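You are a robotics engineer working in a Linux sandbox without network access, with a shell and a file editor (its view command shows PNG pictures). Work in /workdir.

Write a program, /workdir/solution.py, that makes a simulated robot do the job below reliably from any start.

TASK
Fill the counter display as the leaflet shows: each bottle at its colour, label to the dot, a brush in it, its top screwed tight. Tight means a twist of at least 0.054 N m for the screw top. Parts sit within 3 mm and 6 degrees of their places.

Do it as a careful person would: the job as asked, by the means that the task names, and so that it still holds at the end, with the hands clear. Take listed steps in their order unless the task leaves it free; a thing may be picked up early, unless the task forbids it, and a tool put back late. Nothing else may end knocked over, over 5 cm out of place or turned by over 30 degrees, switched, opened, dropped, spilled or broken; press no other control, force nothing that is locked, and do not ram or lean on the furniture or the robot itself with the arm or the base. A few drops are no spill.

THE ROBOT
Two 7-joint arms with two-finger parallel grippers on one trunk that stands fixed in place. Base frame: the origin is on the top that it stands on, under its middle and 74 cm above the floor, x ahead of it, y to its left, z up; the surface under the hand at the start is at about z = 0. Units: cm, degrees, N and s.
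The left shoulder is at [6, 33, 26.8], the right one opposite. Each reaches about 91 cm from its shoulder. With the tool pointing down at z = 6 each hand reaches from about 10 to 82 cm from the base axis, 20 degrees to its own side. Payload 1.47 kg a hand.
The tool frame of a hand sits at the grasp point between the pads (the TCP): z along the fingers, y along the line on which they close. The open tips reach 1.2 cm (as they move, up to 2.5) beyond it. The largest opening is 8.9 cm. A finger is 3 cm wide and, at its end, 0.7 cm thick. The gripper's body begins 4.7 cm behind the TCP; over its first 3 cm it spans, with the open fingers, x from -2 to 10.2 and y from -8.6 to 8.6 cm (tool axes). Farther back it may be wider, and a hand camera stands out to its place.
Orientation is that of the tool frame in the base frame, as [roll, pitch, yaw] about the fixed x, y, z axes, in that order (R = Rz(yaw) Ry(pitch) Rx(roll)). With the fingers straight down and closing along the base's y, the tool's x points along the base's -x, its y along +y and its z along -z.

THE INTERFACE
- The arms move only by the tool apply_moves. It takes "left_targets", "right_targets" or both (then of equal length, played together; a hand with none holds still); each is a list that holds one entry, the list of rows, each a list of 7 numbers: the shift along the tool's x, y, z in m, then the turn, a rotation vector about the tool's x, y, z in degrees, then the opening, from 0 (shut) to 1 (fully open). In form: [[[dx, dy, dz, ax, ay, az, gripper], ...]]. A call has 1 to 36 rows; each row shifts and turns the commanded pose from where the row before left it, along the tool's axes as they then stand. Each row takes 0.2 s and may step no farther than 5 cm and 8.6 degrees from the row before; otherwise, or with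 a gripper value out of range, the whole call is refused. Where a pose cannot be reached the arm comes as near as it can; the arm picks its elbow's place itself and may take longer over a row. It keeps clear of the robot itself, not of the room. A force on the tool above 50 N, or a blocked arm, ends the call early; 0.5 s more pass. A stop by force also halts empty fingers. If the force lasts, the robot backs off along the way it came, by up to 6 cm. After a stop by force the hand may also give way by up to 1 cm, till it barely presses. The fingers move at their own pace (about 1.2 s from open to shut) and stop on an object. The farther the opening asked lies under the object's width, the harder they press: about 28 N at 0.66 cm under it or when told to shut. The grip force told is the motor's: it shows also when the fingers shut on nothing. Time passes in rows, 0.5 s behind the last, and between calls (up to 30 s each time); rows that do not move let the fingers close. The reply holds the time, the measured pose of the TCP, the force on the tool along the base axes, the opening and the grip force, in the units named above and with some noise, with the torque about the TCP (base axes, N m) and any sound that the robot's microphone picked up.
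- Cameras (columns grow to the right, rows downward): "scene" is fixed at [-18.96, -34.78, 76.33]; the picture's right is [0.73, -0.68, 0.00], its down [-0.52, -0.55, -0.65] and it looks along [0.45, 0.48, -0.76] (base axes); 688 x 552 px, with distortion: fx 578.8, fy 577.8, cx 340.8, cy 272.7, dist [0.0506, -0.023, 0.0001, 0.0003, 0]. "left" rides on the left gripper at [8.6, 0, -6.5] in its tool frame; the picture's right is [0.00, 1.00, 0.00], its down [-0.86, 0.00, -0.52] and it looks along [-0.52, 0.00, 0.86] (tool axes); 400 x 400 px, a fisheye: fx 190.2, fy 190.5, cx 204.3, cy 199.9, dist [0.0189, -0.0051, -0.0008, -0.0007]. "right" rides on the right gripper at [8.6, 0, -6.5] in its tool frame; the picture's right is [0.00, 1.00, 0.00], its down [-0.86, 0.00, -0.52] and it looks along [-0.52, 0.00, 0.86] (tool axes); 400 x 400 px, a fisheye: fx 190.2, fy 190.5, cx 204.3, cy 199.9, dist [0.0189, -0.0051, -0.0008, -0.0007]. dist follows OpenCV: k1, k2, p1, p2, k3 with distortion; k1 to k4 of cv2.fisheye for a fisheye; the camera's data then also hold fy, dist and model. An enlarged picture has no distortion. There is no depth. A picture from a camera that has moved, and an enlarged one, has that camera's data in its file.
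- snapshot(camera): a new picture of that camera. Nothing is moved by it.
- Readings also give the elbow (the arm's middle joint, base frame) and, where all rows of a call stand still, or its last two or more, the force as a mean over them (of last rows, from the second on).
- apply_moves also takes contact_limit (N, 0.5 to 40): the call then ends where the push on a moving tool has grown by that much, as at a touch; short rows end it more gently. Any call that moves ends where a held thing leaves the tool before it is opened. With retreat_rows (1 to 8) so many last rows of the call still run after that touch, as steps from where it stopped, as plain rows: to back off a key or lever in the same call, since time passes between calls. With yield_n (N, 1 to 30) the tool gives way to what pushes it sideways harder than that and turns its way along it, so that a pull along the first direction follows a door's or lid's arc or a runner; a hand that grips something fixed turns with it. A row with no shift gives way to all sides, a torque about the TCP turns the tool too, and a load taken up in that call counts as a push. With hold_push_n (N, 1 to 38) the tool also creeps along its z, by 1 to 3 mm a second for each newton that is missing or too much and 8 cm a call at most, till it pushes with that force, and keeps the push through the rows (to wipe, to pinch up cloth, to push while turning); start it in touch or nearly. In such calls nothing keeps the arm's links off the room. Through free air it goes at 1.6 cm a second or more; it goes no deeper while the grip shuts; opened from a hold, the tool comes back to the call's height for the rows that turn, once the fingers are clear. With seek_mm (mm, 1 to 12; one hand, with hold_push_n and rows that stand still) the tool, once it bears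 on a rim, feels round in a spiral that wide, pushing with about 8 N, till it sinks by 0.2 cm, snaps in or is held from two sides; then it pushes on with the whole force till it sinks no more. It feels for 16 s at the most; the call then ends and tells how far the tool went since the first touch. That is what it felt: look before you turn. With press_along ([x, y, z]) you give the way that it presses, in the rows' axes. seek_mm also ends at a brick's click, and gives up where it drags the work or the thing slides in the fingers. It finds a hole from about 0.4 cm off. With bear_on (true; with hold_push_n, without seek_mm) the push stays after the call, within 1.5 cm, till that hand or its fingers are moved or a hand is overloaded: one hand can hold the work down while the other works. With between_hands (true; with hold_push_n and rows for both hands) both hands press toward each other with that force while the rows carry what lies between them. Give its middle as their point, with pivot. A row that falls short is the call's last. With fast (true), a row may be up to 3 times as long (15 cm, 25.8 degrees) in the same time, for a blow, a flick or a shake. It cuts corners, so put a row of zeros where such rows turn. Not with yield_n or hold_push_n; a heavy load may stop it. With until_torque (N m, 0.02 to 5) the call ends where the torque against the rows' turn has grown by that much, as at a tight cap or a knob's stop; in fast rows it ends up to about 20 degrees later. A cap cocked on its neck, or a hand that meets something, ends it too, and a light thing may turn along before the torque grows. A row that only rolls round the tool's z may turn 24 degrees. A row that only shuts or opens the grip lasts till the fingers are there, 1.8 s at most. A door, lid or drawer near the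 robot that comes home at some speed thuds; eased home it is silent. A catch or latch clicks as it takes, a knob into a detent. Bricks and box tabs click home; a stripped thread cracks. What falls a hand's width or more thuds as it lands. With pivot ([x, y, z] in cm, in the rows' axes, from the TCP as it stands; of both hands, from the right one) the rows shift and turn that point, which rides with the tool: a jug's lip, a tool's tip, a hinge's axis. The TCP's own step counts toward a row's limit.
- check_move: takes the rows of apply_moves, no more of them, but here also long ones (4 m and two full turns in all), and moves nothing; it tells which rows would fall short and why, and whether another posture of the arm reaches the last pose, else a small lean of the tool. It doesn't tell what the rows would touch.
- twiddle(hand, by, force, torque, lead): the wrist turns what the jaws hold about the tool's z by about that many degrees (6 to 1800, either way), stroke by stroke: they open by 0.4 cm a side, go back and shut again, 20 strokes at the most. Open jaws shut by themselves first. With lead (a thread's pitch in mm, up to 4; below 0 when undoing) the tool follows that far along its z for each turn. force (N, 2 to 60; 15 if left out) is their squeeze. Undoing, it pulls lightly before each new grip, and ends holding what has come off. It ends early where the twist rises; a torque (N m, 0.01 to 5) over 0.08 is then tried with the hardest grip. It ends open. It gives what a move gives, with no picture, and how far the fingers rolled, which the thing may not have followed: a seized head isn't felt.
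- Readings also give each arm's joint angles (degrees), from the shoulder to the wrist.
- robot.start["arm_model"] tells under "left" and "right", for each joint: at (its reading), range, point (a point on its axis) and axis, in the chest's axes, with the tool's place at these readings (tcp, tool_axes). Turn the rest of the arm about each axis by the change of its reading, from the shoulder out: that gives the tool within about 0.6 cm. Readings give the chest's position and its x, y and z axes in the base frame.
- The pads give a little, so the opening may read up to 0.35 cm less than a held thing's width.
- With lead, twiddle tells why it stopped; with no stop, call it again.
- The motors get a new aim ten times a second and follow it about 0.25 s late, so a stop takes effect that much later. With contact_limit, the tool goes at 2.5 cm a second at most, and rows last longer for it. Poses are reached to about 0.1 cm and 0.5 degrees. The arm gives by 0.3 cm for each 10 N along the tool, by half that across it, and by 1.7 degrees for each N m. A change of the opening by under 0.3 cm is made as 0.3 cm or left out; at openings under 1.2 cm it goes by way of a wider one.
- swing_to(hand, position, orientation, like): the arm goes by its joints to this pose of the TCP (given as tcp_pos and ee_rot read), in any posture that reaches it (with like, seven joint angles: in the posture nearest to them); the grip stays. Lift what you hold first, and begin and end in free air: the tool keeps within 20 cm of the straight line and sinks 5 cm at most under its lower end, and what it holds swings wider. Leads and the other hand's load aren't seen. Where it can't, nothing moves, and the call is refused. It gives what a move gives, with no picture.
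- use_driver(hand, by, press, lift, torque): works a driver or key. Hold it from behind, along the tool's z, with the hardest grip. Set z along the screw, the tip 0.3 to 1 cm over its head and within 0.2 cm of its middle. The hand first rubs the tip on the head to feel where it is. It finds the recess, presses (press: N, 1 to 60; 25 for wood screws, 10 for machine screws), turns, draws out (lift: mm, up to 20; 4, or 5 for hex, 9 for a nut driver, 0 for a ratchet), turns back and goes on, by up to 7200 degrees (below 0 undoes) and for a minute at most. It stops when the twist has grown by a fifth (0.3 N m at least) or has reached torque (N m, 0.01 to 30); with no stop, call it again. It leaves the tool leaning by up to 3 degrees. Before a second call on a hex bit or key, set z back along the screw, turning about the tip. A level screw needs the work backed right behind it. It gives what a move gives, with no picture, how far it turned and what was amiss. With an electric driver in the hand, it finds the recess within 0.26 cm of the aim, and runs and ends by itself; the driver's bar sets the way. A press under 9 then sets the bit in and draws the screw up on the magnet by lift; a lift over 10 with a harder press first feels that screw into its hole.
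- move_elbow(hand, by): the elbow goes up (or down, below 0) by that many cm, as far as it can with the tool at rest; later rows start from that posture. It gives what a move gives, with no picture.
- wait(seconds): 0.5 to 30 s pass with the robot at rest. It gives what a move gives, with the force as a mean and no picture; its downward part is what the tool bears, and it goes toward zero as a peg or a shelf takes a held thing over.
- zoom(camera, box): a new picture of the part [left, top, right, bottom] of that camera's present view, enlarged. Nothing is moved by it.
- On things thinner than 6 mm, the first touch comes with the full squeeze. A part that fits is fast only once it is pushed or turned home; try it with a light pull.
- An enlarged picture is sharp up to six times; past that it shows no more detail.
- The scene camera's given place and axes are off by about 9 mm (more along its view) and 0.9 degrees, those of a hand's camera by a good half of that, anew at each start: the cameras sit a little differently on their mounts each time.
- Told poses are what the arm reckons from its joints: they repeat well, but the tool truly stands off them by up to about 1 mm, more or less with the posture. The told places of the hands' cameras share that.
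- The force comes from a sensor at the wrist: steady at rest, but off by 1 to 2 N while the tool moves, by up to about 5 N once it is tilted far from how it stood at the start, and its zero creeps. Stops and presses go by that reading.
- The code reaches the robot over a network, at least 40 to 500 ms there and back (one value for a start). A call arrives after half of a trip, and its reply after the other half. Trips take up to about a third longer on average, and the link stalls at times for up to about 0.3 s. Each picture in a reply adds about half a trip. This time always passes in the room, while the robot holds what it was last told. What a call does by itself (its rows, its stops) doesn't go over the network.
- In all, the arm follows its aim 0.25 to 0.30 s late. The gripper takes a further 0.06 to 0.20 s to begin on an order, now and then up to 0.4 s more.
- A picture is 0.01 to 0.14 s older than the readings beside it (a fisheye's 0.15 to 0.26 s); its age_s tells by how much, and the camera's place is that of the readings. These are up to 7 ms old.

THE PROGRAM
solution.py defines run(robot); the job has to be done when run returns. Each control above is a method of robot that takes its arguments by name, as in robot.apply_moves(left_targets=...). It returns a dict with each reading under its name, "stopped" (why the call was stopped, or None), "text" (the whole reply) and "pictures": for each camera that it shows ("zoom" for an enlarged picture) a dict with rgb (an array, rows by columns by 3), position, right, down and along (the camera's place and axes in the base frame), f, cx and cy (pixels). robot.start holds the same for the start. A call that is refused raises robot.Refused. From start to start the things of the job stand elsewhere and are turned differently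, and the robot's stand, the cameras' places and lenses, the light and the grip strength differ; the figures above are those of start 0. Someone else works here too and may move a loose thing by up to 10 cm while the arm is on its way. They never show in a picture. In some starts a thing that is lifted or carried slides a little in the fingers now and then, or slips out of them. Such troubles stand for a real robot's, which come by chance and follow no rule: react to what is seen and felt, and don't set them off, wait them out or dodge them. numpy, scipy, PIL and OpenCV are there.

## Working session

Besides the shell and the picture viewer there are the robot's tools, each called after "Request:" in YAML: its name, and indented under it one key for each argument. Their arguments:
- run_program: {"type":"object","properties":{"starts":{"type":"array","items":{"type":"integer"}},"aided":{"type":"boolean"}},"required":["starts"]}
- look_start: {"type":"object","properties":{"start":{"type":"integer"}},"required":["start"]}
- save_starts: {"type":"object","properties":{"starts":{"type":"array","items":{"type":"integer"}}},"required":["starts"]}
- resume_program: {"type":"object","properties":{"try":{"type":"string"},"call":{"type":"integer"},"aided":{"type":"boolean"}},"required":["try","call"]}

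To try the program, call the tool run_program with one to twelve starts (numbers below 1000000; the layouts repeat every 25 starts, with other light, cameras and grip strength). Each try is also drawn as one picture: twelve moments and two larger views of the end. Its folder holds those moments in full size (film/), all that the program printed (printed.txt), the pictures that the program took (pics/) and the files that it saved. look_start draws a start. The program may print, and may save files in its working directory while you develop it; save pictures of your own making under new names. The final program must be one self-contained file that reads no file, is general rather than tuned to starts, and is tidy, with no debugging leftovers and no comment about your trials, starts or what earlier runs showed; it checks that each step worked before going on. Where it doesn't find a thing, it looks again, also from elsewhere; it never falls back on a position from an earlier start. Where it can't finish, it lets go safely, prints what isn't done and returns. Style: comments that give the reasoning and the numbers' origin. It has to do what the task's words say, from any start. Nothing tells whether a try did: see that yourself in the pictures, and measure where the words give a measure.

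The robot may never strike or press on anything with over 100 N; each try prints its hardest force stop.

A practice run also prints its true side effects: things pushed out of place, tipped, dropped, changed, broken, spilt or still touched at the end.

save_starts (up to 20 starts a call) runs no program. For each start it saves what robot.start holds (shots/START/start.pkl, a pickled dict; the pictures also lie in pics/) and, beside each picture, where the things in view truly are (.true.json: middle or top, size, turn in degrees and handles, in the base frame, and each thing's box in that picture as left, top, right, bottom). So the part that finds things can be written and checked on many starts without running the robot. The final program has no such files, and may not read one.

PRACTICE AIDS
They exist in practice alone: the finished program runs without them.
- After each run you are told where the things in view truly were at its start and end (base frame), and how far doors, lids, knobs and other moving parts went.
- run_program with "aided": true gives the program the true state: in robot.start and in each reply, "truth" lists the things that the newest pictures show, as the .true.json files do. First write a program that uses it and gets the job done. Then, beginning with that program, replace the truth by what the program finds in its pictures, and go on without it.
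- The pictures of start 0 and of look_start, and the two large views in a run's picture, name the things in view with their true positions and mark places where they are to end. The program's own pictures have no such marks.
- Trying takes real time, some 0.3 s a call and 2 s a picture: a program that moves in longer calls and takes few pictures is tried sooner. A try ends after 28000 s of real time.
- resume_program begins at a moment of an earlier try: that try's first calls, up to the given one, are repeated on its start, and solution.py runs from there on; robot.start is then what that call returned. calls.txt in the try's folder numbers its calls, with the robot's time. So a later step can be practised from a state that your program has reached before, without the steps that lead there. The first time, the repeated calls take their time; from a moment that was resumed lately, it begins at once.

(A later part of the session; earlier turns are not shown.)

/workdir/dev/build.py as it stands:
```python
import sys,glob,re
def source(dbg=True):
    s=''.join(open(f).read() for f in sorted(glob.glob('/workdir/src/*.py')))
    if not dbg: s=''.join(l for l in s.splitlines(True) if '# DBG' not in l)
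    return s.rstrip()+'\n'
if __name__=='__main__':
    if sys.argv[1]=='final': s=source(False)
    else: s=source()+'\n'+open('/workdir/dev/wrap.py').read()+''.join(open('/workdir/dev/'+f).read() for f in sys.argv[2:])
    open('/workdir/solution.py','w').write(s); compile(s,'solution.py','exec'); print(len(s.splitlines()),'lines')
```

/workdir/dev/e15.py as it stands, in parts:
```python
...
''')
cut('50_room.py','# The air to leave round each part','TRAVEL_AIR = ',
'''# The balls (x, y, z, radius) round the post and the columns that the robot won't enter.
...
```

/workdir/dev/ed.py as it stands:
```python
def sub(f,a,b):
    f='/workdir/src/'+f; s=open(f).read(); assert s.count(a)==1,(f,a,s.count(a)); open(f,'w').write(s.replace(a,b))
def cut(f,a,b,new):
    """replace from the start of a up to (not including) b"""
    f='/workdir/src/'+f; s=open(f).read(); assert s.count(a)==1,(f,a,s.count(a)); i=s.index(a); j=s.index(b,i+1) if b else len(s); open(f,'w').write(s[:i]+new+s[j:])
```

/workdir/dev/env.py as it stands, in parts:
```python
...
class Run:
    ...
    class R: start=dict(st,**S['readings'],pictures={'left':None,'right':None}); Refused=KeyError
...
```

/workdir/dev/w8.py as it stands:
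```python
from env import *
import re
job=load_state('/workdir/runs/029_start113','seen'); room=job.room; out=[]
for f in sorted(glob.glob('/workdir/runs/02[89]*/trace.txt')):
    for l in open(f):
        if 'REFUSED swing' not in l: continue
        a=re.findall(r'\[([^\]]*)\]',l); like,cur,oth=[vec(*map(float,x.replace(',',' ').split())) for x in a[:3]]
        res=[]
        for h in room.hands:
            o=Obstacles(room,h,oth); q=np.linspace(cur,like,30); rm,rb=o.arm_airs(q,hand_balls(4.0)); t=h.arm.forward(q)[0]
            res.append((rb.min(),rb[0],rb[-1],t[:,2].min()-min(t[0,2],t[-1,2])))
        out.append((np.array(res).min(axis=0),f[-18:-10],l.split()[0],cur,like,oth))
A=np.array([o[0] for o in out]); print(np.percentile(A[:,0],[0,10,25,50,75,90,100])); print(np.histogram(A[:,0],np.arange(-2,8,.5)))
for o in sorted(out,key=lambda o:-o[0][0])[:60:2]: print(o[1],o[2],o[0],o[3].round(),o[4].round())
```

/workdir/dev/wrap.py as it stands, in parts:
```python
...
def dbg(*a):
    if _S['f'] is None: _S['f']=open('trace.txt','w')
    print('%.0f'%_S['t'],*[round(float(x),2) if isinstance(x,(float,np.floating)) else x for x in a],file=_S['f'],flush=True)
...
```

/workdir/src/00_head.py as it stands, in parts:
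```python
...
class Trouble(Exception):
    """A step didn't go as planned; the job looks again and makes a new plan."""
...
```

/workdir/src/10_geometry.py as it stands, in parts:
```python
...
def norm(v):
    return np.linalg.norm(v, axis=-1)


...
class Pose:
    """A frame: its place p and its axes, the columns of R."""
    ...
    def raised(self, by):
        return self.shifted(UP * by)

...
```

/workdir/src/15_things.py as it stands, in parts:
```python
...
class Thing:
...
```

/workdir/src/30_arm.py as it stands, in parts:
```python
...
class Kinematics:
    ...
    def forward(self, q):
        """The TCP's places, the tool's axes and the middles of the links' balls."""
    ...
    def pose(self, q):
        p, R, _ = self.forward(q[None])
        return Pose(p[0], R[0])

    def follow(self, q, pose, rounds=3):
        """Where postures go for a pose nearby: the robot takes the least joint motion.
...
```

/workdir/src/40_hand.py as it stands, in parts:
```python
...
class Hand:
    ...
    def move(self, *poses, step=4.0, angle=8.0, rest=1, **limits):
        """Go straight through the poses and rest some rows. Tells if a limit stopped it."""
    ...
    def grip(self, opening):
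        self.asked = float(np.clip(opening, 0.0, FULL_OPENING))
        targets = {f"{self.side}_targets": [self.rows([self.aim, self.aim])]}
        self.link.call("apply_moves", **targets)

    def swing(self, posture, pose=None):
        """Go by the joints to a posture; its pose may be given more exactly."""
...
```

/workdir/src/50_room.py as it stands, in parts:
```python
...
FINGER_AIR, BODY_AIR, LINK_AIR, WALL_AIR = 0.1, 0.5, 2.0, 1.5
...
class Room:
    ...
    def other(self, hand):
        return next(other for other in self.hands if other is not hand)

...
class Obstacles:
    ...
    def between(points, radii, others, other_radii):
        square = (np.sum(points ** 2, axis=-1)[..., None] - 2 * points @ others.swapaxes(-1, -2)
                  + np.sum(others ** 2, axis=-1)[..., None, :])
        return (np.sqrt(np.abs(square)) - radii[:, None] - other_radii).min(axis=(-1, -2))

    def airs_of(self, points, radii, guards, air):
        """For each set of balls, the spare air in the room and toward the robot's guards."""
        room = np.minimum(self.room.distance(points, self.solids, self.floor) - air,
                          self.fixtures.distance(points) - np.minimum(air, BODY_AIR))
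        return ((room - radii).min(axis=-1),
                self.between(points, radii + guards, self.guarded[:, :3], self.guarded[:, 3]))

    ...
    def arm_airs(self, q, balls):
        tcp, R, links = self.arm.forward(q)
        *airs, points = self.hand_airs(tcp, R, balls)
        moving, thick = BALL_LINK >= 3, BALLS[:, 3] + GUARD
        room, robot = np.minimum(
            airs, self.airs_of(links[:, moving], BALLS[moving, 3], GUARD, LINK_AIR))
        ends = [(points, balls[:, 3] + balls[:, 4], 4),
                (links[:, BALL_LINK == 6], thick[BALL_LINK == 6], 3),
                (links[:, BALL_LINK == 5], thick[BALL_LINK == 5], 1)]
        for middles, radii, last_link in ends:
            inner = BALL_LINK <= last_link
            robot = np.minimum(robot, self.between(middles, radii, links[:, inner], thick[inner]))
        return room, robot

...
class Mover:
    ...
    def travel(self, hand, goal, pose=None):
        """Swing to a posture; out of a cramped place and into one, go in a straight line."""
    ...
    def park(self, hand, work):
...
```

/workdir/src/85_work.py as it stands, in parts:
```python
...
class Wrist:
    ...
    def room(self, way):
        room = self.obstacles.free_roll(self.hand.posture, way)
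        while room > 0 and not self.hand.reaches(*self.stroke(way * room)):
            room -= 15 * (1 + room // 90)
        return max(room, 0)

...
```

```bash
cd /workdir/dev; awk '$1>=115 && $1<=140' ../runs/029_start118/trace.txt | cut -c1-260 | sed 's/  */ /g'; cat >> w8.py <<'EOF'
print()
seen=set()
for o in sorted(out,key=lambda o:-o[0][0]):
    k=(o[1],o[2],tuple(o[4].round()))
    if k in seen: continue
    seen.add(k); h=room.hands[0]; t,R,L=h.arm.forward(np.linspace(o[3],o[4],21)); bul=norm(t-np.linspace(t[0],t[-1],21)).max()
    if len(seen)%2: print(o[1][5:],o[2],'d%.1f'%o[0][0],o[3].round().astype(int),o[4].round().astype(int),'oth',o[5].round().astype(int)[:4],'bulge %.0f'%bul,'z %.0f %.0f'%(t[0,2],t[-1,2]),'turn %.0f'%Pose(R=R[0]).gap(Pose(R=R[-1]))[1])
EOF
python3 w8.py | tail -n +34 | sed 's/  */ /g'
```

```text
124 recognise [ 6.15 17.2 0. ] [0.9 0.62 0.48 0.42 0.37 0.37]
124 found bottle [ 6.09 16.98 1.85] 1.0 (array([ 0.01, -0.08, 0.65]), 146.0, 0)
124 REFUSED swing_to it found no way there; nothing moved [ -7.07 -25. 0. 55. 0. 35. 0. ] [87.6, -25.2, 0.4, 55.4, 2.4, 34.7, -1.1] [86.2, -5.7, 4.1, 141.8, 0.4, 34.1, -0.1]
124 REFUSED swing_to it found no way there; nothing moved [ -7.07 -25. 0. 55. 0. 35. 0. ] [87.6, -25.2, 0.4, 55.4, 2.4, 34.7, -1.1] [86.2, -5.7, 4.1, 141.8, 0.4, 34.1, -0.1]
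124 REFUSED swing_to it found no way there; nothing moved [ -7.07 -25. 0. 55. 0. 35. 0. ] [87.6, -25.2, 0.4, 55.4, 2.4, 34.7, -1.1] [86.2, -5.7, 4.1, 141.8, 0.4, 34.1, -0.1]
124 REFUSED swing_to it found no way there; nothing moved [ -7.07 -25. 0. 55. 0. 35. 0. ] [87.6, -25.2, 0.4, 55.4, 2.4, 34.7, -1.1] [86.2, -5.7, 4.1, 141.8, 0.4, 34.1, -0.1]
135 recognise [27.6 35.68 0. ] [0.86 0.58 0.44 0.42 0.39 0.5 ]
135 found bottle [27.22 35.47 1.85] 1.0 (array([ 0.08, -0.07, 0.65]), 111.0, 0)
118 124 d16.9 [ 88 -25 0 55 2 35 -1] [ -7 -25 0 55 0 35 0] oth [ 86 -6 4 142] bulge 7 z 106 106 turn 97
111 159 d14.8 [ 41 -25 0 55 2 35 -1] [-13 -25 0 55 0 35 0] oth [ 90 -4 2 140] bulge 3 z 106 106 turn 55
119 972 d13.6 [103 -50 -31 121 63 97 32] [137 -69 -63 110 87 118 -17] oth [ 41 -25 0 56] bulge 6 z 63 72 turn 90
110 1295 d12.7 [ -18 53 143 134 -109 -76 -24] [-33 60 120 133 -94 -63 -3] oth [ 55 -25 0 55] bulge 3 z 60 66 turn 58
105 1350 d12.5 [ 11 -25 0 55 0 35 0] [-28 -25 0 55 0 35 0] oth [78 42 1 79] bulge 1 z 106 106 turn 38
107 643 d11.9 [ 51 -18 7 58 4 32 -2] [ 0 -25 0 55 0 35 0] oth [ 65 15 20 114] bulge 5 z 102 106 turn 61
116 835 d11.5 [ 38 -25 0 55 2 34 -1] [-17 -25 0 55 0 35 0] oth [ 80 7 12 132] bulge 3 z 106 106 turn 56
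110 256 d11.3 [ 32 17 9 133 78 116 92] [ -3 31 39 143 74 121 61] oth [-143 -42 -12 169] bulge 2 z 30 32 turn 34
116 1637 d11.0 [ 68 6 10 124 -30 70 -44] [ 85 33 -18 105 -11 97 159] oth [ 56 -25 1 55] bulge 1 z 15 10 turn 147
110 257 d10.2 [ 31 10 10 134 82 118 100] [ 4 30 33 151 98 128 88] oth [-143 -42 -12 169] bulge 1 z 35 33 turn 45
119 349 d10.0 [109 -25 1 55 3 35 -1] [ 56 -25 0 55 2 35 -1] oth [91 28 16 96] bulge 2 z 106 106 turn 54
103 205 d10.0 [ 54 -17 6 40 4 39 4] [ 31 -25 0 55 0 35 0] oth [102 15 -3 113] bulge 1 z 109 106 turn 35
121 1424 d9.9 [ 67 17 9 119 -35 64 -42] [ 65 -3 16 144 -32 89 156] oth [ 60 -25 1 55] bulge 1 z 10 16 turn 167
103 202 d9.5 [ 85 -25 1 55 3 34 -1] [ 42 -10 12 59 1 29 1] oth [102 15 -3 113] bulge 4 z 106 97 turn 35
117 866 d9.2 [ 49 18 18 117 8 75 -158] [ 61 14 5 121 4 102 5] oth [ 40 -25 0 55] bulge 1 z 10 15 turn 166
102 1064 d9.1 [ 29 -5 20 146 27 88 -161] [ 81 -12 -21 143 -22 84 -20] oth [ 50 -25 0 55] bulge 2 z 14 16 turn 129
122 991 d9.0 [ 78 -25 0 55 2 35 -1] [ 11 -25 0 55 0 35 0] oth [ 84 13 4 112] bulge 4 z 106 106 turn 69
116 2105 d8.8 [ 3 -6 36 58 -116 -68 43] [ -6 0 57 74 -69 -65 24] oth [ 76 -25 0 55] bulge 3 z 74 83 turn 48
114 1617 d8.4 [ -1 -27 -17 158 27 60 59] [-102 -12 66 147 51 90 -156] oth [ 25 -26 0 56] bulge 2 z 15 15 turn 180
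105 606 d8.3 [ 75 26 -123 124 1 104 -36] [ 63 -4 -81 138 -16 99 -25] oth [114 -25 0 55] bulge 2 z 28 16 turn 38
102 1063 d8.1 [ 30 -4 21 147 28 84 -161] [ 42 -12 17 143 -16 81 -26] oth [ 50 -25 0 55] bulge 2 z 13 16 turn 129
117 1184 d7.2 [ 31 -32 38 145 6 92 153] [ 30 6 28 136 30 59 -137] oth [ 40 -25 0 55] bulge 2 z 20 10 turn 90
117 1188 d6.7 [ 29 -35 37 138 5 100 150] [ 29 -1 28 133 31 67 -135] oth [ 40 -25 0 55] bulge 1 z 25 15 turn 90
117 1188 d6.7 [ 29 -35 37 138 5 100 150] [ 105 -20 -47 149 26 44 -104] oth [ 40 -25 0 55] bulge 3 z 25 15 turn 120
102 1062 d6.4 [ 31 -2 22 148 30 81 -160] [ 42 -12 17 143 -16 81 -26] oth [ 50 -25 0 55] bulge 2 z 11 16 turn 129
117 1179 d6.3 [ 32 -27 40 150 6 82 157] [ 23 28 38 108 -12 109 8] oth [ 40 -25 0 55] bulge 3 z 15 15 turn 163
117 1179 d6.3 [ 32 -27 40 150 6 82 157] [ 69 9 -7 120 20 79 -152] oth [ 40 -25 0 55] bulge 3 z 15 15 turn 60
123 423 d5.9 [ 65 54 16 46 0 74 118] [ 82 31 -18 101 0 38 -142] oth [-21 -25 -1 55] bulge 4 z 19 11 turn 105
122 294 d5.7 [69 22 57 59 1 46 29] [ 88 10 19 50 -8 75 -11] oth [-144 -25 -1 55] bulge 3 z 66 67 turn 58
110 1292 d5.5 [ 0 48 165 135 -124 -87 -43] [-31 56 115 161 -91 -63 7] oth [ 55 -25 0 55] bulge 8 z 49 52 turn 132
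116 1206 d5.2 [ 28 -1 32 130 29 71 44] [ 26 -16 -13 157 27 90 -156] oth [ 83 -25 0 55] bulge 5 z 17 16 turn 163
114 1617 d4.7 [ -1 -27 -17 158 27 60 59] [ -63 -11 22 165 68 69 -154] oth [ 25 -26 0 56] bulge 1 z 15 10 turn 159
123 421 d4.4 [ 64 48 17 57 1 68 119] [ 82 31 -18 101 0 38 -142] oth [-22 -25 -1 55] bulge 3 z 19 11 turn 105
120 1862 d4.3 [-39 -27 0 169 45 48 57] [ -39 -23 24 164 65 80 -146] oth [ 58 -25 1 55] bulge 1 z 10 15 turn 152
117 1177 d3.9 [ 37 -27 43 159 12 74 161] [ 67 18 4 116 -19 102 -14] oth [ 40 -25 0 55] bulge 4 z 10 15 turn 176
116 900 d3.7 [ -24 -30 -7 158 12 78 -153] [ 84 -48 30 163 2 84 137] oth [ 71 -25 0 56] bulge 7 z 15 16 turn 157
121 591 d3.7 [ 78 -21 12 44 -4 48 4] [ 49 -25 0 55 0 35 0] oth [94 16 5 86] bulge 2 z 105 106 turn 39
123 418 d3.4 [ 70 62 15 37 1 78 104] [ 66 34 3 91 -20 51 -99] oth [-21 -25 -1 55] bulge 2 z 16 11 turn 152
111 832 d3.3 [ 61 -7 2 137 -35 90 146] [ 72 5 13 124 -53 40 -88] oth [ 46 -25 0 55] bulge 6 z 20 21 turn 113
114 1124 d3.0 [ 39 -28 -8 172 -43 79 154] [ 1 -7 40 136 16 86 12] oth [ 25 -25 0 55] bulge 3 z 11 16 turn 136
114 1617 d2.8 [ -1 -27 -17 158 27 60 59] [ -61 -15 23 169 71 70 -154] oth [ 25 -26 0 56] bulge 1 z 15 10 turn 159
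123 418 d2.6 [ 70 62 15 37 1 78 104] [ 83 26 -19 98 -1 45 -143] oth [-21 -25 -1 55] bulge 4 z 16 16 turn 122
116 900 d1.9 [ -24 -30 -7 158 12 78 -153] [ 87 -52 31 165 5 87 138] oth [ 71 -25 0 56] bulge 8 z 15 16 turn 157
116 1205 d1.2 [ 28 -1 33 133 30 68 44] [ 23 -25 -14 164 24 91 -155] oth [ 83 -25 0 55] bulge 6 z 15 16 turn 163
120 1589 d1.0 [107 -42 0 165 8 88 14] [ 84 32 -17 96 -10 108 160] oth [ 58 -25 1 55] bulge 7 z 15 15 turn 178
```

```bash
cd /workdir/dev; python3 - <<'EOF'
from ed import *
sub('50_room.py',"""            airs, self.airs_of(links[:, moving], BALLS[moving, 3], GUARD, LINK_AIR))
""","""            airs, self.airs_of(links[:, moving], BALLS[moving, 3], GUARD, LINK_AIR))
        robot = np.minimum(robot, self.between(links[:, ~moving], thick[~moving],
                                               self.other[:, :3], self.other[:, 3]))
""")
EOF
cat > x4.py <<'EOF'
def _probe(self):
    room,mover=self.room,self.mover; L,R=room.hands; dbg(L.arm.range)
    for hand in room.hands: hand.move(hand.aim.raised(max(33-hand.aim.p[2],0)),rest=0)
    mover.park(R,vec(60,0,0)); L.grip(3.4); room.sides=[-52,81]
    C=[([68,6,10,124,-30,70,-44],[85,33,-18,105,-11,97,159]),([67,17,9,119,-35,64,-42],[65,-3,16,144,-32,89,156]),([49,18,18,117,8,75,-158],[61,14,5,121,4,102,5]),
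       ([29,-5,20,146,27,88,-161],[81,-12,-21,143,-22,84,-20]),([31,-32,38,145,6,92,153],[30,6,28,136,30,59,-137]),([32,-27,40,150,6,82,157],[69,9,-7,120,20,79,-152]),([32,17,9,133,78,116,92],[-3,31,39,143,74,121,61])]
    room.things=[Thing('top',Pose((50,-40,0)))]
    def sw(q):
        try: L.swing(q); return 'ok%.0f'%np.abs(L.posture-q).max()
        except Refusal: return 'NO'
    for a,b in C:
        a,b=vec(*a),vec(*b)
        for up in (14,0):
            A,B=[L.arm.follow(q[None],L.arm.pose(q).raised(up),10)[0] for q in (a,b)]
            for n in (1,2,4):
                try: mover.travel(L,A)
                except Trouble as e: dbg('no travel',e); break
                res=[]
                for q in np.linspace(A,B,n+1)[1:]:
                    res.append(sw(q))
                    if res[-1]=='NO': break
                dbg('CASE',a,up,n,res)
                if res[-1]!='NO': break
    raise Trouble('probes only')
Job.do=_probe
EOF
python3 build.py dev x4.py
```

```text
2664 lines
```

Request:
run_program:
  starts: [121]

```text
start 121: the program ran to its end; ended at 166 s after 54 calls; force stops 0; side effects: none; picture: runs/034_start121/film.png
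truly, at the start (base frame, cm): counter display middle [23.5, 20.0, 1.1], turned -90.0 degrees; square bottle middle [13.8, 57.0, 2.5], turned -101.0 degrees; bottle brush insert middle [10.0, 0.8, 3.4], turned -99.0 degrees; square bottle middle [17.5, -16.8, 2.5], turned -148.0 degrees; bottle brush insert middle [9.4, -2.7, 3.4], turned -99.0 degrees; square bottle middle [19.1, 56.3, 2.5], turned -82.0 degrees; bottle brush insert middle [8.9, -6.2, 3.4], turned -99.0 degrees; square bottle middle [17.9, 50.1, 2.5], turned 24.0 degrees; bottle brush insert middle [13.9, 0.2, 3.4], turned -99.0 degrees; square bottle middle [33.9, 61.6, 2.5], turned -10.0 degrees; bottle brush insert middle [13.4, -3.3, 3.4], turned -99.0 degrees; square bottle middle [32.2, -13.0, 2.5], turned -68.0 degrees; bottle brush insert middle [12.9, -6.8, 3.4], turned -99.0 degrees; header card middle [41.4, 4.6, 6.1], turned -105.0 degrees; screw top middle [8.0, 23.3, 1.0], turned -79.0 degrees; screw top middle [3.3, 41.2, 1.0], turned -87.0 degrees
truly, at the end (base frame, cm): counter display middle [23.5, 20.0, 1.1], turned -90.0 degrees; square bottle middle [13.8, 57.0, 2.5], turned -101.0 degrees; bottle brush insert middle [10.0, 0.8, 3.4], turned -99.0 degrees; square bottle middle [17.5, -16.8, 2.5], turned -148.0 degrees; bottle brush insert middle [9.4, -2.7, 3.4], turned -99.0 degrees; square bottle middle [19.1, 56.3, 2.5], turned -82.0 degrees; bottle brush insert middle [8.9, -6.2, 3.4], turned -99.0 degrees; square bottle middle [17.9, 50.1, 2.5], turned 24.0 degrees; bottle brush insert middle [13.9, 0.2, 3.4], turned -99.0 degrees; square bottle middle [33.9, 61.6, 2.5], turned -10.0 degrees; bottle brush insert middle [13.4, -3.3, 3.4], turned -99.0 degrees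; square bottle middle [32.2, -13.0, 2.5], turned -68.0 degrees; bottle brush insert middle [12.9, -6.8, 3.4], turned -99.0 degrees; header card middle [41.4, 4.6, 6.1], turned -105.0 degrees; screw top middle [8.0, 23.3, 1.0], turned -79.0 degrees; screw top middle [3.3, 41.2, 1.0], turned -87.0 degrees
Not done: 6 x bottle, 6 x brush, 6 x top, 1 x card, as probes only.
```

```bash
cd /workdir; grep -v REFUSED runs/034*/trace.txt | sed 's/  */ /g' | cut -c1-200
```

```text
0 [[-175. 175.]
 [-116. 118.]
 [-175. 175.]
 [ -3. 181.]
 [-175. 175.]
 [ -95. 178.]
 [-175. 175.]]
22 CASE [ 68. 6. 10. 124. -30. 70. -44.] 14 1 ['ok0']
32 CASE [ 68. 6. 10. 124. -30. 70. -44.] 0 1 ['ok0']
42 CASE [ 67. 17. 9. 119. -35. 64. -42.] 14 1 ['ok1']
51 CASE [ 67. 17. 9. 119. -35. 64. -42.] 0 1 ['ok6']
62 CASE [ 49. 18. 18. 117. 8. 75. -158.] 14 1 ['ok10']
70 CASE [ 49. 18. 18. 117. 8. 75. -158.] 0 1 ['ok0']
78 CASE [ 29. -5. 20. 146. 27. 88. -161.] 14 1 ['ok4']
85 CASE [ 29. -5. 20. 146. 27. 88. -161.] 0 1 ['ok4']
95 CASE [ 31. -32. 38. 145. 6. 92. 153.] 14 1 ['ok2']
108 CASE [ 31. -32. 38. 145. 6. 92. 153.] 0 1 ['ok0']
121 CASE [ 32. -27. 40. 150. 6. 82. 157.] 14 1 ['ok14']
135 CASE [ 32. -27. 40. 150. 6. 82. 157.] 0 1 ['ok4']
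142 CASE [ 32. 17. 9. 133. 78. 116. 92.] 14 1 ['NO']
146 CASE [ 32. 17. 9. 133. 78. 116. 92.] 14 2 ['ok1', 'ok1']
149 CASE [ 32. 17. 9. 133. 78. 116. 92.] 0 1 ['NO']
154 CASE [ 32. 17. 9. 133. 78. 116. 92.] 0 2 ['ok0', 'ok0']
165 END real 41.91 cpu 0.74
```

```bash
cd /workdir; wc -l src/*.py; cat src/00_head.py src/10_geometry.py src/15_things.py
```

```text
    34 src/00_head.py
   150 src/10_geometry.py
    68 src/15_things.py
   121 src/20_picture.py
   112 src/25_fitting.py
   158 src/30_arm.py
   146 src/40_hand.py
   449 src/50_room.py
    74 src/60_display.py
    61 src/65_map.py
   160 src/66_close.py
   233 src/70_eyes.py
   226 src/80_plan.py
   333 src/85_work.py
   259 src/90_job.py
  2584 total
"""Fill the counter display: six bottles, their brushes, their tops, then the header card.

Units are cm, degrees, N and N m, in the base frame unless a name says otherwise.
"""

import contextlib
import copy
import heapq
import itertools
from functools import cached_property

import cv2
import numpy as np
from scipy import ndimage
from scipy.optimize import least_squares, linear_sum_assignment
from scipy.spatial.transform import Rotation


class Trouble(Exception):
    """A step didn't go as planned; the job looks again and makes a new plan."""


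class Refusal(Trouble):
    """The robot refused a call, and nothing has moved."""


class Missing(Trouble):
    """A thing isn't where it was; it is likely to be near a place."""

    def __init__(self, thing, near):
        super().__init__(f"a {thing.kind} isn't where it was")
        self.thing, self.near = thing, near


# ======================================================================================
# Geometry
# ======================================================================================

UP = np.array([0.0, 0.0, 1.0])


def vec(*numbers):
    return np.array(numbers, float)


def norm(v):
    return np.linalg.norm(v, axis=-1)


def unit(v):
    return v / np.maximum(norm(v), 1e-9)[..., None]


def wrap(degrees):
    return (degrees + 180.0) % 360.0 - 180.0


def heading(v):
    return float(np.degrees(np.arctan2(v[1], v[0])))


def level(yaw):
    """The level unit vector with this heading."""
    return vec(np.cos(np.radians(yaw)), np.sin(np.radians(yaw)), 0.0)


def rot(axis, degrees):
    """The turn about the x, y or z axis; an array of angles gives an array of matrices."""
    a = np.radians(degrees)
    k = "xyz".index(axis)
    i, j = (k + 1) % 3, (k + 2) % 3
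    R = np.zeros(np.shape(a) + (3, 3))
    R[..., k, k] = 1.0
    R[..., i, i] = R[..., j, j] = np.cos(a)
    R[..., j, i] = np.sin(a)
    R[..., i, j] = -np.sin(a)
    return R


def turn(rotvec):
    return Rotation.from_rotvec(rotvec, degrees=True).as_matrix()


def rotvec(R):
    return Rotation.from_matrix(R).as_rotvec(degrees=True)


def tool_down(yaw, tilt=0.0, roll=0.0):
    """Fingers down, the camera's side toward the heading yaw.

    A positive tilt leans the tool about its closing line so that the camera rises.
    """
    return rot("z", yaw) @ np.diag([1.0, -1.0, -1.0]) @ rot("y", tilt) @ rot("x", roll)


class Pose:
    """A frame: its place p and its axes, the columns of R."""

    def __init__(self, p=(0, 0, 0), R=None):
        self.p = np.array(p, float)
        self.R = np.eye(3) if R is None else np.array(R, float)

    def __matmul__(self, other):
        return Pose(self.at(other.p), self.R @ other.R)

    def inverse(self):
        return Pose(-self.p @ self.R, self.R.T)

    def at(self, points):
        return np.asarray(points, float) @ self.R.T + self.p

    def local(self, points):
        return (np.asarray(points, float) - self.p) @ self.R

    def shifted(self, by):
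        return Pose(self.p + by, self.R)

    def raised(self, by):
        return self.shifted(UP * by)

    def toward(self, other, share):
        return Pose(self.p + share * (other.p - self.p),
                    self.R @ turn(share * rotvec(self.R.T @ other.R)))

    def gap(self, other):
        """The distance and the angle to another pose."""
        return float(norm(other.p - self.p)), float(norm(rotvec(self.R.T @ other.R)))

    @property
    def yaw(self):
        return heading(self.R[:, 0])

    @property
    def is_upright(self):
        return self.R[2, 2] > 0.9

    @property
    def is_inverted(self):
        return self.R[2, 2] < -0.9


def upright(p, yaw=0.0):
    return Pose(p, rot("z", yaw))


def along_path(poses, step=2.5, angle=12.0):
    """The poses with others filled in, so that no step is longer than given."""
    out = [poses[0]]
    for a, b in zip(poses, poses[1:]):
        distance, turned = a.gap(b)
        n = int(max(1, np.ceil(distance / step), np.ceil(turned / angle)))
        out += [a.toward(b, (i + 1) / n) for i in range(n)]
    return out


def grid(*axes):
    """All points with these x, y and z values, indexed in that order."""
    return np.stack(np.meshgrid(*axes, indexing="ij"), axis=-1).astype(float)


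def box_corners(size):
    return grid(*[(-side / 2, side / 2) for side in size]).reshape(-1, 3)


class Solids:
    """Boxes as (pose, size, rounding); the rounding of their upright edges makes cylinders."""

    def __init__(self, boxes):
        self.axes = np.hstack([pose.R for pose, _, _ in boxes])
        self.offset = np.hstack([pose.p @ pose.R for pose, _, _ in boxes])
        self.half = np.array([size for _, size, _ in boxes], float) / 2
        self.rounding = np.array([rounding for _, _, rounding in boxes], float)

    def distance(self, points):
        """From each point to the nearest box; negative inside one."""
        local = points @ self.axes - self.offset
        d = np.abs(local.reshape(points.shape[:-1] + self.half.shape)) - self.half
        dx, dy, dz = d[..., 0] + self.rounding, d[..., 1] + self.rounding, d[..., 2]
        side = (np.sqrt(np.maximum(dx, 0) ** 2 + np.maximum(dy, 0) ** 2)
                + np.minimum(np.maximum(dx, dy), 0) - self.rounding)
        return (np.sqrt(np.maximum(side, 0) ** 2 + np.maximum(dz, 0) ** 2)
                + np.minimum(np.maximum(side, dz), 0)).min(axis=-1)


# ======================================================================================
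# The things of the job. Their sizes were measured in enlarged pictures.
# ======================================================================================

# Each thing's frame has its origin under its middle and z along its upright axis. A
# bottle's label and the card's print face -y. The display's origin lies under the middle
# of its row of dots, which runs along x; the pockets and the slot lie behind it, at +y.
DISPLAY_TOP = 2.2
DOT_RADIUS = 0.9
DOTS = vec(*[(5.0 * (k - 2.5), 0.0, DISPLAY_TOP) for k in range(6)])
POCKETS = DOTS + (0.0, 3.2, -1.0)   # the middles of their floors
SLOT = vec(0.0, 7.42, 0.8)
RACK_TOP = 5.0
RACK_HOLES = vec(*[(3.5 * i, 4.0 * j, 0.8) for i in (-1, 0, 1) for j in (-0.5, 0.5)])

BOTTLE_WIDTH, BOTTLE_DIAGONAL, BOTTLE_HEIGHT = 2.8, 3.55, 4.9
TOP_WIDTH, TOP_LENGTH = 1.9, 3.4
HEAD_WIDTH, BRUSH_LENGTH = 1.2, 5.2
CARD_LENGTH, CARD_THICKNESS, CARD_HEIGHT = 16.0, 0.2, 11.0
WIDTHS = {"bottle": BOTTLE_WIDTH, "top": TOP_WIDTH, "brush": HEAD_WIDTH, "card": CARD_THICKNESS}

# Boxes as (middle, size, rounding of the upright edges).
SHAPES = {
    "display": [((0, 3.3, 1.1), (32, 10, DISPLAY_TOP), 0)],
    "rack": [((0, 0, 2.5), (11.5, 8, RACK_TOP), 0)],
    "rest": [((0, 0, 0.9), (18, 4, 1.8), 0)],
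    "card": [((0, 0, 5.5), (CARD_LENGTH, CARD_THICKNESS, CARD_HEIGHT), 0)],
    "bottle": [((0, 0, 1.85), (BOTTLE_WIDTH, BOTTLE_WIDTH, 3.7), 0.3),
               ((0, 0, 4.3), (1.4, 1.4, 1.2), 0.7)],
    "brush": [((0, 0, 4.7), (HEAD_WIDTH, HEAD_WIDTH, 1.0), 0.6),
              ((0, 0, 2.1), (0.4, 0.4, 4.2), 0.2)],
    "top": [((0, 0, 1.7), (TOP_WIDTH, TOP_WIDTH, TOP_LENGTH), 0.95)],
}

# Balls (x, y, z, radius) that cover a thing while it is carried.
LOAD_BALLS = {
    "card": [(x, 0, z, 1.0) for x in np.linspace(-7.3, 7.3, 7) for z in (0.8, 4, 7, 10.2)],
    "bottle": [(0, 0, 1.7, 2.3), (0, 0, 4.2, 0.9)],
    "brush": [(0, 0, z, 0.6) for z in (0.5, 2, 3.4, 4.7)],
    "top": [(0, 0, 1.0, 1.3), (0, 0, 2.4, 1.3)],
}


class Thing:
    def __init__(self, kind, pose, base=None):
        self.kind, self.pose = kind, pose
        self.base = base        # the rack, rest or display in which it sits
        self.home = None        # the number of its pocket, once it is in the display
        self.colour = None
        self.is_tight = False
        self.troubles = 0
        self.has_stayed = False     # it seemed to be gone, but a better view found it in place
        # How plainly each side shows its label or open end (see MARKS); NaN till it is seen.
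        self.marks = np.full({"bottle": 4, "top": 2}.get(kind, 1), np.nan)

    @property
    def is_oriented(self):
        return self.marks[0] >= 1 or not np.isnan(self.marks[1:]).any()

    def boxes(self):
        return [(self.pose @ Pose(middle), size, rounding)
                for middle, size, rounding in SHAPES[self.kind]]

    @property
    def middle(self):
        return self.pose.at(SHAPES[self.kind][0][0])
```

```bash
cd /workdir; cat src/30_arm.py src/40_hand.py
```

```text
# ======================================================================================
# The arms' shape and reach
# ======================================================================================

# The joints' axes and the links' lengths of arm_model with all joints at zero. The left
# arm is the mirror image of the right one.
JOINT_AXES = "zyzyzyz"
UPPER_ARM = vec(5.25, 0, 29.3)
FOREARM = vec(-7.75, 0, 34.25)
WRIST_TO_TCP = vec(-7.6, 0, 24.68)
TOOL_AT_ZERO = np.diag([-1.0, -1.0, 1.0])
FULL_OPENING = 8.88

# Balls (x, y, z, radius) that cover the links, read off side views of the arm. Links 1
# to 3 count from the shoulder, link 4 from the elbow, links 5 and 6 from the wrist.
LINK_BALLS = {
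    1: [(0.9, 0, -7.5, 4.8), (-0.2, -0.4, 0.2, 5.8), (1.9, -2.1, -0.2, 3.8)],
    2: [(0, 8.5, 0, 4.7), (0, 8.5, 7, 4.3), (0, 4, 12, 4.7), (0, 0, 16, 4.6)],
    3: [(1, 1.5, 22, 4.5), (5.25, 5, 29.3, 4.3), (5.25, -1, 29.3, 4.3)],
    4: [(0, -7.5, 0, 4.4), (-4.5, -6, 5.5, 4.3), (-7.75, -1, 11, 4.4)],
    5: [(0, 0, -16, 4.0), (0, -2.5, -11, 3.8), (0, -6, -5.5, 3.2), (0, -5.5, 0, 3.8)],
    6: [(0, 0, 0, 3.9), (-7.6, 0, -0.8, 3.9), (-4, 0, 2.5, 3.9), (-7.6, 0, 5, 3.9)],
}
BALL_LINK = np.array([link for link, balls in LINK_BALLS.items() for _ in balls])
BALLS = np.array([ball for balls in LINK_BALLS.values() for ball in balls], float)

# The robot keeps clear of itself as if its parts were thicker by a guard, which was
# measured with check_move. Most parts have the same one.
GUARD = 0.8

# Balls (x, y, z, radius, guard) for the gripper's body, its camera and the box on its back.
BODY_BALLS = np.array(
    [(0, y, -6.6, 2.5, 0.9) for y in (-3, 0, 3)] + [(0, y, -10, 3.2, 0.9) for y in (-2.2, 2.2)]
    + [(0, y, -14.5, 3.9, 0.3) for y in (-1, 1)]
    + [(9.3, 0, -8.1, 2.3, 0), (5.5, 0, -11.3, 1.2, 0), (-4.5, 0, -10, 2.3, 0)], float)
FINGER_BALLS = 28   # so many of hand_balls() belong to the fingers


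def tip_reach(opening):
    """How far the tips stand beyond the TCP: they swing on links of 5.5 cm."""
    return np.sqrt(5.5 ** 2 - (opening / 2 - 0.85) ** 2) - 3.0


def hand_balls(opening):
    """Balls that cover the hand: pads (3.1 by 0.7 cm), the bars behind them, the links."""
    tip, y = tip_reach(opening), opening / 2
    finger = [(x, y + 0.35, tip - back, 0.36, GUARD)
              for x in (-1.2, 0, 1.2) for back in (0.36, 1.7, 3.2)]
    finger += [(0, y + 0.7, tip - 1.6, 0.8, 0.9), (0, y + 0.7, tip - 3.0, 0.8, 0.9),
               (0, y + 1.2, tip - 4.6, 1.5, 0.6), (0, y + 3.0, tip - 5.9, 1.0, 0.4),
               (0, 5.0 + 0.62 * y, -3.6 - 0.7 * y, 1.0, 0.4)]
    finger = np.array(finger, float)
    return np.vstack([finger, finger * (1, -1, 1, 1, 1), BODY_BALLS])


def with_load(balls, kind, hold):
    """The hand's balls and those of a thing that it holds."""
    load = vec(*LOAD_BALLS[kind])
    return np.vstack([balls, np.c_[hold.at(load[:, :3]), load[:, 3], np.full(len(load), GUARD)]])


class Kinematics:
    """Forward and inverse kinematics of one arm, on arrays of postures in degrees."""

    def __init__(self, start, side):
        model = start["arm_model"][side]
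        self.shoulder = vec(*start["chest position"]) + model["point"][0]
        self.range = np.array(model["range"], float)
        self.mirror = np.diag([1.0, -1.0 if side == "left" else 1.0, 1.0])

    def chain(self, q):
        """Each link's origin and axes, and the TCP, for a right arm at the origin."""
        R, origin, links = np.eye(3), np.zeros((len(q), 3)), []
        for joint, axis in enumerate(JOINT_AXES):
            if joint in (3, 4, 6):
                origin = origin + R @ {3: UPPER_ARM, 4: FOREARM, 6: WRIST_TO_TCP}[joint]
            R = R @ rot(axis, q[:, joint])
            links.append((origin, R))
        return links

    def forward(self, q):
        """The TCP's places, the tool's axes and the middles of the links' balls."""
        links = self.chain(q)
        middles = [origin[:, None] + BALLS[BALL_LINK == link, :3] @ R.swapaxes(1, 2)
                   for link, (origin, R) in enumerate(links, start=1)]
        tcp, R = links[-1]
        return (tcp @ self.mirror + self.shoulder,
                self.mirror @ R @ TOOL_AT_ZERO @ self.mirror,
                np.concatenate(middles, axis=1) @ self.mirror + self.shoulder)

    def pose(self, q):
        p, R, _ = self.forward(q[None])
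        return Pose(p[0], R[0])

    def follow(self, q, pose, rounds=3):
        """Where postures go for a pose nearby: the robot takes the least joint motion.

        Those that don't get there come back as NaN.
        """
        p = (pose.p - self.shoulder) @ self.mirror
        R7 = self.mirror @ pose.R @ self.mirror @ TOOL_AT_ZERO
        for _ in range(rounds):
            links = self.chain(q)
            tcp, R = links[-1]
            axes = np.stack([R[:, :, "xyz".index(axis)]
                             for axis, (_, R) in zip(JOINT_AXES, links)], axis=1)
            arms = tcp[:, None] - np.stack([origin for origin, _ in links], axis=1)
            J = np.concatenate([np.cross(axes, arms), 30 * axes], axis=2)   # 30 cm a radian
            error = np.hstack([p - tcp, 15 * np.cross(R, R7[None], axis=1).sum(axis=2)])
            weights = np.linalg.solve(J.swapaxes(1, 2) @ J + 0.1 * np.eye(6), error[..., None])
            q = q + np.degrees(J @ weights)[..., 0]
        return np.where(norm(error)[:, None] < 0.3, q, np.nan)

    def inverse(self, pose):
        """Postures for a pose, always in the same order; NaN where one doesn't exist.

        The spare joint is spent on the side of the tool to which the wrist stands off.
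        That fixes the wrist and so the elbow's angle; the forearm has to be square to
        the sixth axis, which leaves two swivels, each with two shoulder postures.
        """
        p = self.mirror @ (pose.p - self.shoulder)
        R7 = self.mirror @ pose.R @ self.mirror @ TOOL_AT_ZERO
        q7 = wrap(np.arange(0.0, 360.0, 6.0) - heading(-p @ R7))
        R6 = R7 @ rot("z", -q7)
        wrist = p - R6 @ WRIST_TO_TCP
        a, b = norm(UPPER_ARM), norm(FOREARM)
        with np.errstate(invalid="ignore"):
            q4 = np.degrees(np.arccos(UPPER_ARM @ FOREARM / (a * b))
                            + np.arccos((norm(wrist) ** 2 - a * a - b * b) / (2 * a * b)))
            bend = rot("y", q4)
            line0 = unit(UPPER_ARM + bend @ FOREARM)
            across0 = np.cross([0.0, 1.0, 0.0], line0)
            line, axis6 = unit(wrist), R6[:, :, 1]
            lean = np.sum(line * axis6, axis=1)
            square = axis6 - lean[:, None] * line
            share = (-lean * np.sum(bend[:, :, 2] * line0, axis=1)
                     / (np.sum(bend[:, :, 2] * across0, axis=1) * norm(square)))[:, None]
            rest = np.sqrt(1 - share ** 2) * np.cross(unit(square), line)
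        frame0 = np.stack([line0, across0, np.cross(line0, across0)], axis=1)
        postures = []
        for across in (share * unit(square) + rest, share * unit(square) - rest):
            R3 = np.stack([line, across, np.cross(line, across)], axis=2) @ frame0
            R56 = (R3 @ bend).swapaxes(1, 2) @ R6
            q5 = np.degrees(np.arctan2(-R56[:, 0, 1], R56[:, 1, 1]))
            q6 = wrap(np.degrees(np.arctan2(-R56[:, 2, 0], R56[:, 2, 2])) - 40) + 40
            for s in (1, -1):
                q1 = np.degrees(np.arctan2(s * R3[:, 1, 2], s * R3[:, 0, 2]))
                q2 = s * np.degrees(np.arccos(np.clip(R3[:, 2, 2], -1, 1)))
                q3 = np.degrees(np.arctan2(s * R3[:, 2, 1], -s * R3[:, 2, 0]))
                postures.append(np.stack([q1, q2, q3, q4, q5, q6, q7], axis=1))
        return np.concatenate(postures)

    def slack(self, q):
        """Degrees left to the nearest joint limit; negative for a posture that is NaN."""
        left = np.minimum(q - self.range[:, 0], self.range[:, 1] - q)
        return np.nan_to_num(left, nan=-1.0).min(axis=-1)


# ======================================================================================
# Moving a hand and looking with it
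# ======================================================================================

class Link:
    """The robot's controls, with its newest readings."""

    def __init__(self, robot):
        self.robot, self.readings = robot, robot.start

    def call(self, control, **arguments):
        try:
            reply = getattr(self.robot, control)(**arguments)
        except self.robot.Refused as refusal:
            raise Refusal(str(refusal)) from refusal
        if "left_tcp_pos" in reply:
            self.readings = reply
        return reply


class Hand:
    def __init__(self, link, side):
        self.link, self.side = link, side
        self.arm = Kinematics(link.readings, side)
        self.mount = Mount()
        self.lens = link.readings["pictures"][side]
        self.aim = self.pose    # the commanded pose, from which rows count
        self.asked = min(self.opening, FULL_OPENING)
        self.load = None        # the thing that it holds
        self.hold = None        # that thing's pose in the tool frame
        self.width = 0.0        # and its width between the pads
        self.has_missed = False     # the load didn't go in with this hold
        self.failed_postures = []

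    def reading(self, name):
        return np.array(self.link.readings[f"{self.side}_{name}"], float)

    @property
    def pose(self):
        turned = Rotation.from_euler("xyz", self.reading("ee_rot"), degrees=True)
        return Pose(self.reading("tcp_pos"), turned.as_matrix())

    @property
    def posture(self):
        return self.reading("joint angles")

    @property
    def opening(self):
        return float(self.reading("gripper_width"))

    @property
    def is_empty(self):
        """The fingers are told to shut 0.8 cm under the width; the pads give by half that."""
        return self.opening < self.asked + min(0.35, 0.4 * self.width)

    def check_load(self):
        if self.load is not None and self.is_empty:
            thing, self.load = self.load, None
            thing.base = None
            raise Missing(thing, self.pose.p)

    def rows(self, path):
        return [[*(a.local(b.p) / 100).tolist(), *rotvec(a.R.T @ b.R).tolist(),
                 self.asked / FULL_OPENING] for a, b in zip(path, path[1:])]

    def move(self, *poses, step=4.0, angle=8.0, rest=1, **limits):
        """Go straight through the poses and rest some rows. Tells if a limit stopped it."""
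        path = along_path([self.aim, *poses], step, angle) + [poses[-1]] * rest
        for first in range(0, len(path) - 1, 36):
            part = path[first:first + 37]
            targets = {f"{self.side}_targets": [self.rows(part)]}
            stopped = self.link.call("apply_moves", **targets, **limits)["stopped"]
            self.aim = part[-1]
            if stopped:
                # After a stop the commanded pose lies on the path, as far as the tool got.
                here = self.pose
                self.aim = min(along_path(part, 0.02, 0.25),
                               key=lambda p: norm(vec(*p.gap(here)) * (1, 0.1)))
            distance, turned = self.aim.gap(self.pose)
            # The commanded pose isn't told and drifts from the sum of the rows, while the
            # measured one sticks some 0.03 cm off it: halfway between them is the best guess.
            astray = distance > 0.6 or turned > 3.0
            self.aim = self.aim.toward(self.pose, 1.0 if astray else 0.5)
            self.check_load()
            if stopped:
                return stopped
            if astray:
                self.failed_postures.append(self.posture)
                raise Trouble(f"the {self.side} hand fell short by {distance:.1f} cm")
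        return None

    def reaches(self, *poses):
        """Ask the robot whether it would get through these poses: it keeps clear of itself."""
        rows = self.rows(along_path([self.aim, *poses], 2.0, 20.0))
        reply = self.link.call("check_move", **{f"{self.side}_targets": [rows]})
        return "fall short" not in reply["text"]

    def check_reach(self, *poses):
        if not self.reaches(*poses):
            self.failed_postures.append(self.posture)
            raise Refusal(f"the {self.side} arm would fall short from this posture")

    def press(self, force, **seek):
        """Push straight down for a moment; with seek_mm, feel round till the load sinks."""
        targets = {f"{self.side}_targets": [self.rows([self.aim] * 9)]}
        self.link.call("apply_moves", **targets, hold_push_n=force, **seek,
                       press_along=(-UP @ self.aim.R).tolist())
        self.aim = self.pose

    def grip(self, opening):
        self.asked = float(np.clip(opening, 0.0, FULL_OPENING))
        targets = {f"{self.side}_targets": [self.rows([self.aim, self.aim])]}
        self.link.call("apply_moves", **targets)

    def swing(self, posture, pose=None):
        """Go by the joints to a posture; its pose may be given more exactly."""
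        pose = pose or self.arm.pose(posture)
        angles = Rotation.from_matrix(pose.R).as_euler("xyz", degrees=True)
        reply = self.link.call("swing_to", hand=self.side, position=pose.p.tolist(),
                               orientation=angles.tolist(), like=posture.tolist())
        distance, turned = pose.gap(self.pose)
        astray = reply["stopped"] or distance > 1.0 or turned > 4.0
        self.aim = self.pose if astray else pose
        self.check_load()
        if astray:
            raise Trouble(f"the {self.side} arm's swing ended early: {reply['stopped']}")

    def snapshot(self):
        data = self.link.call("snapshot", camera=self.side)["pictures"][self.side]
        return Picture(data, self.pose, self.mount)

    def zoom(self, point, radius):
        """An enlarged picture of a ball about a point, or None if that is out of view."""
        direction = Pose(self.pose.at(self.mount.place), self.pose.R @ CAMERA_AXES).local(point)
        whole = Picture(self.lens, self.pose, self.mount)
        middle, size = whole.pixels(direction), min(whole.rgb.shape[:2])
        if not whole.inside(middle, 20):
            return None
        # Enlarging more than six times shows no more detail.
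        half = np.clip(whole.focal[0] * np.arctan(radius / norm(direction)), size / 12, size / 3)
        middle = np.clip(middle, half, size - half)
        box = [int(round(v)) for v in (*(middle - half), *(middle + half))]
        data = self.link.call("zoom", camera=self.side, box=box)["pictures"]["zoom"]
        return Picture(data, self.pose, self.mount)
```

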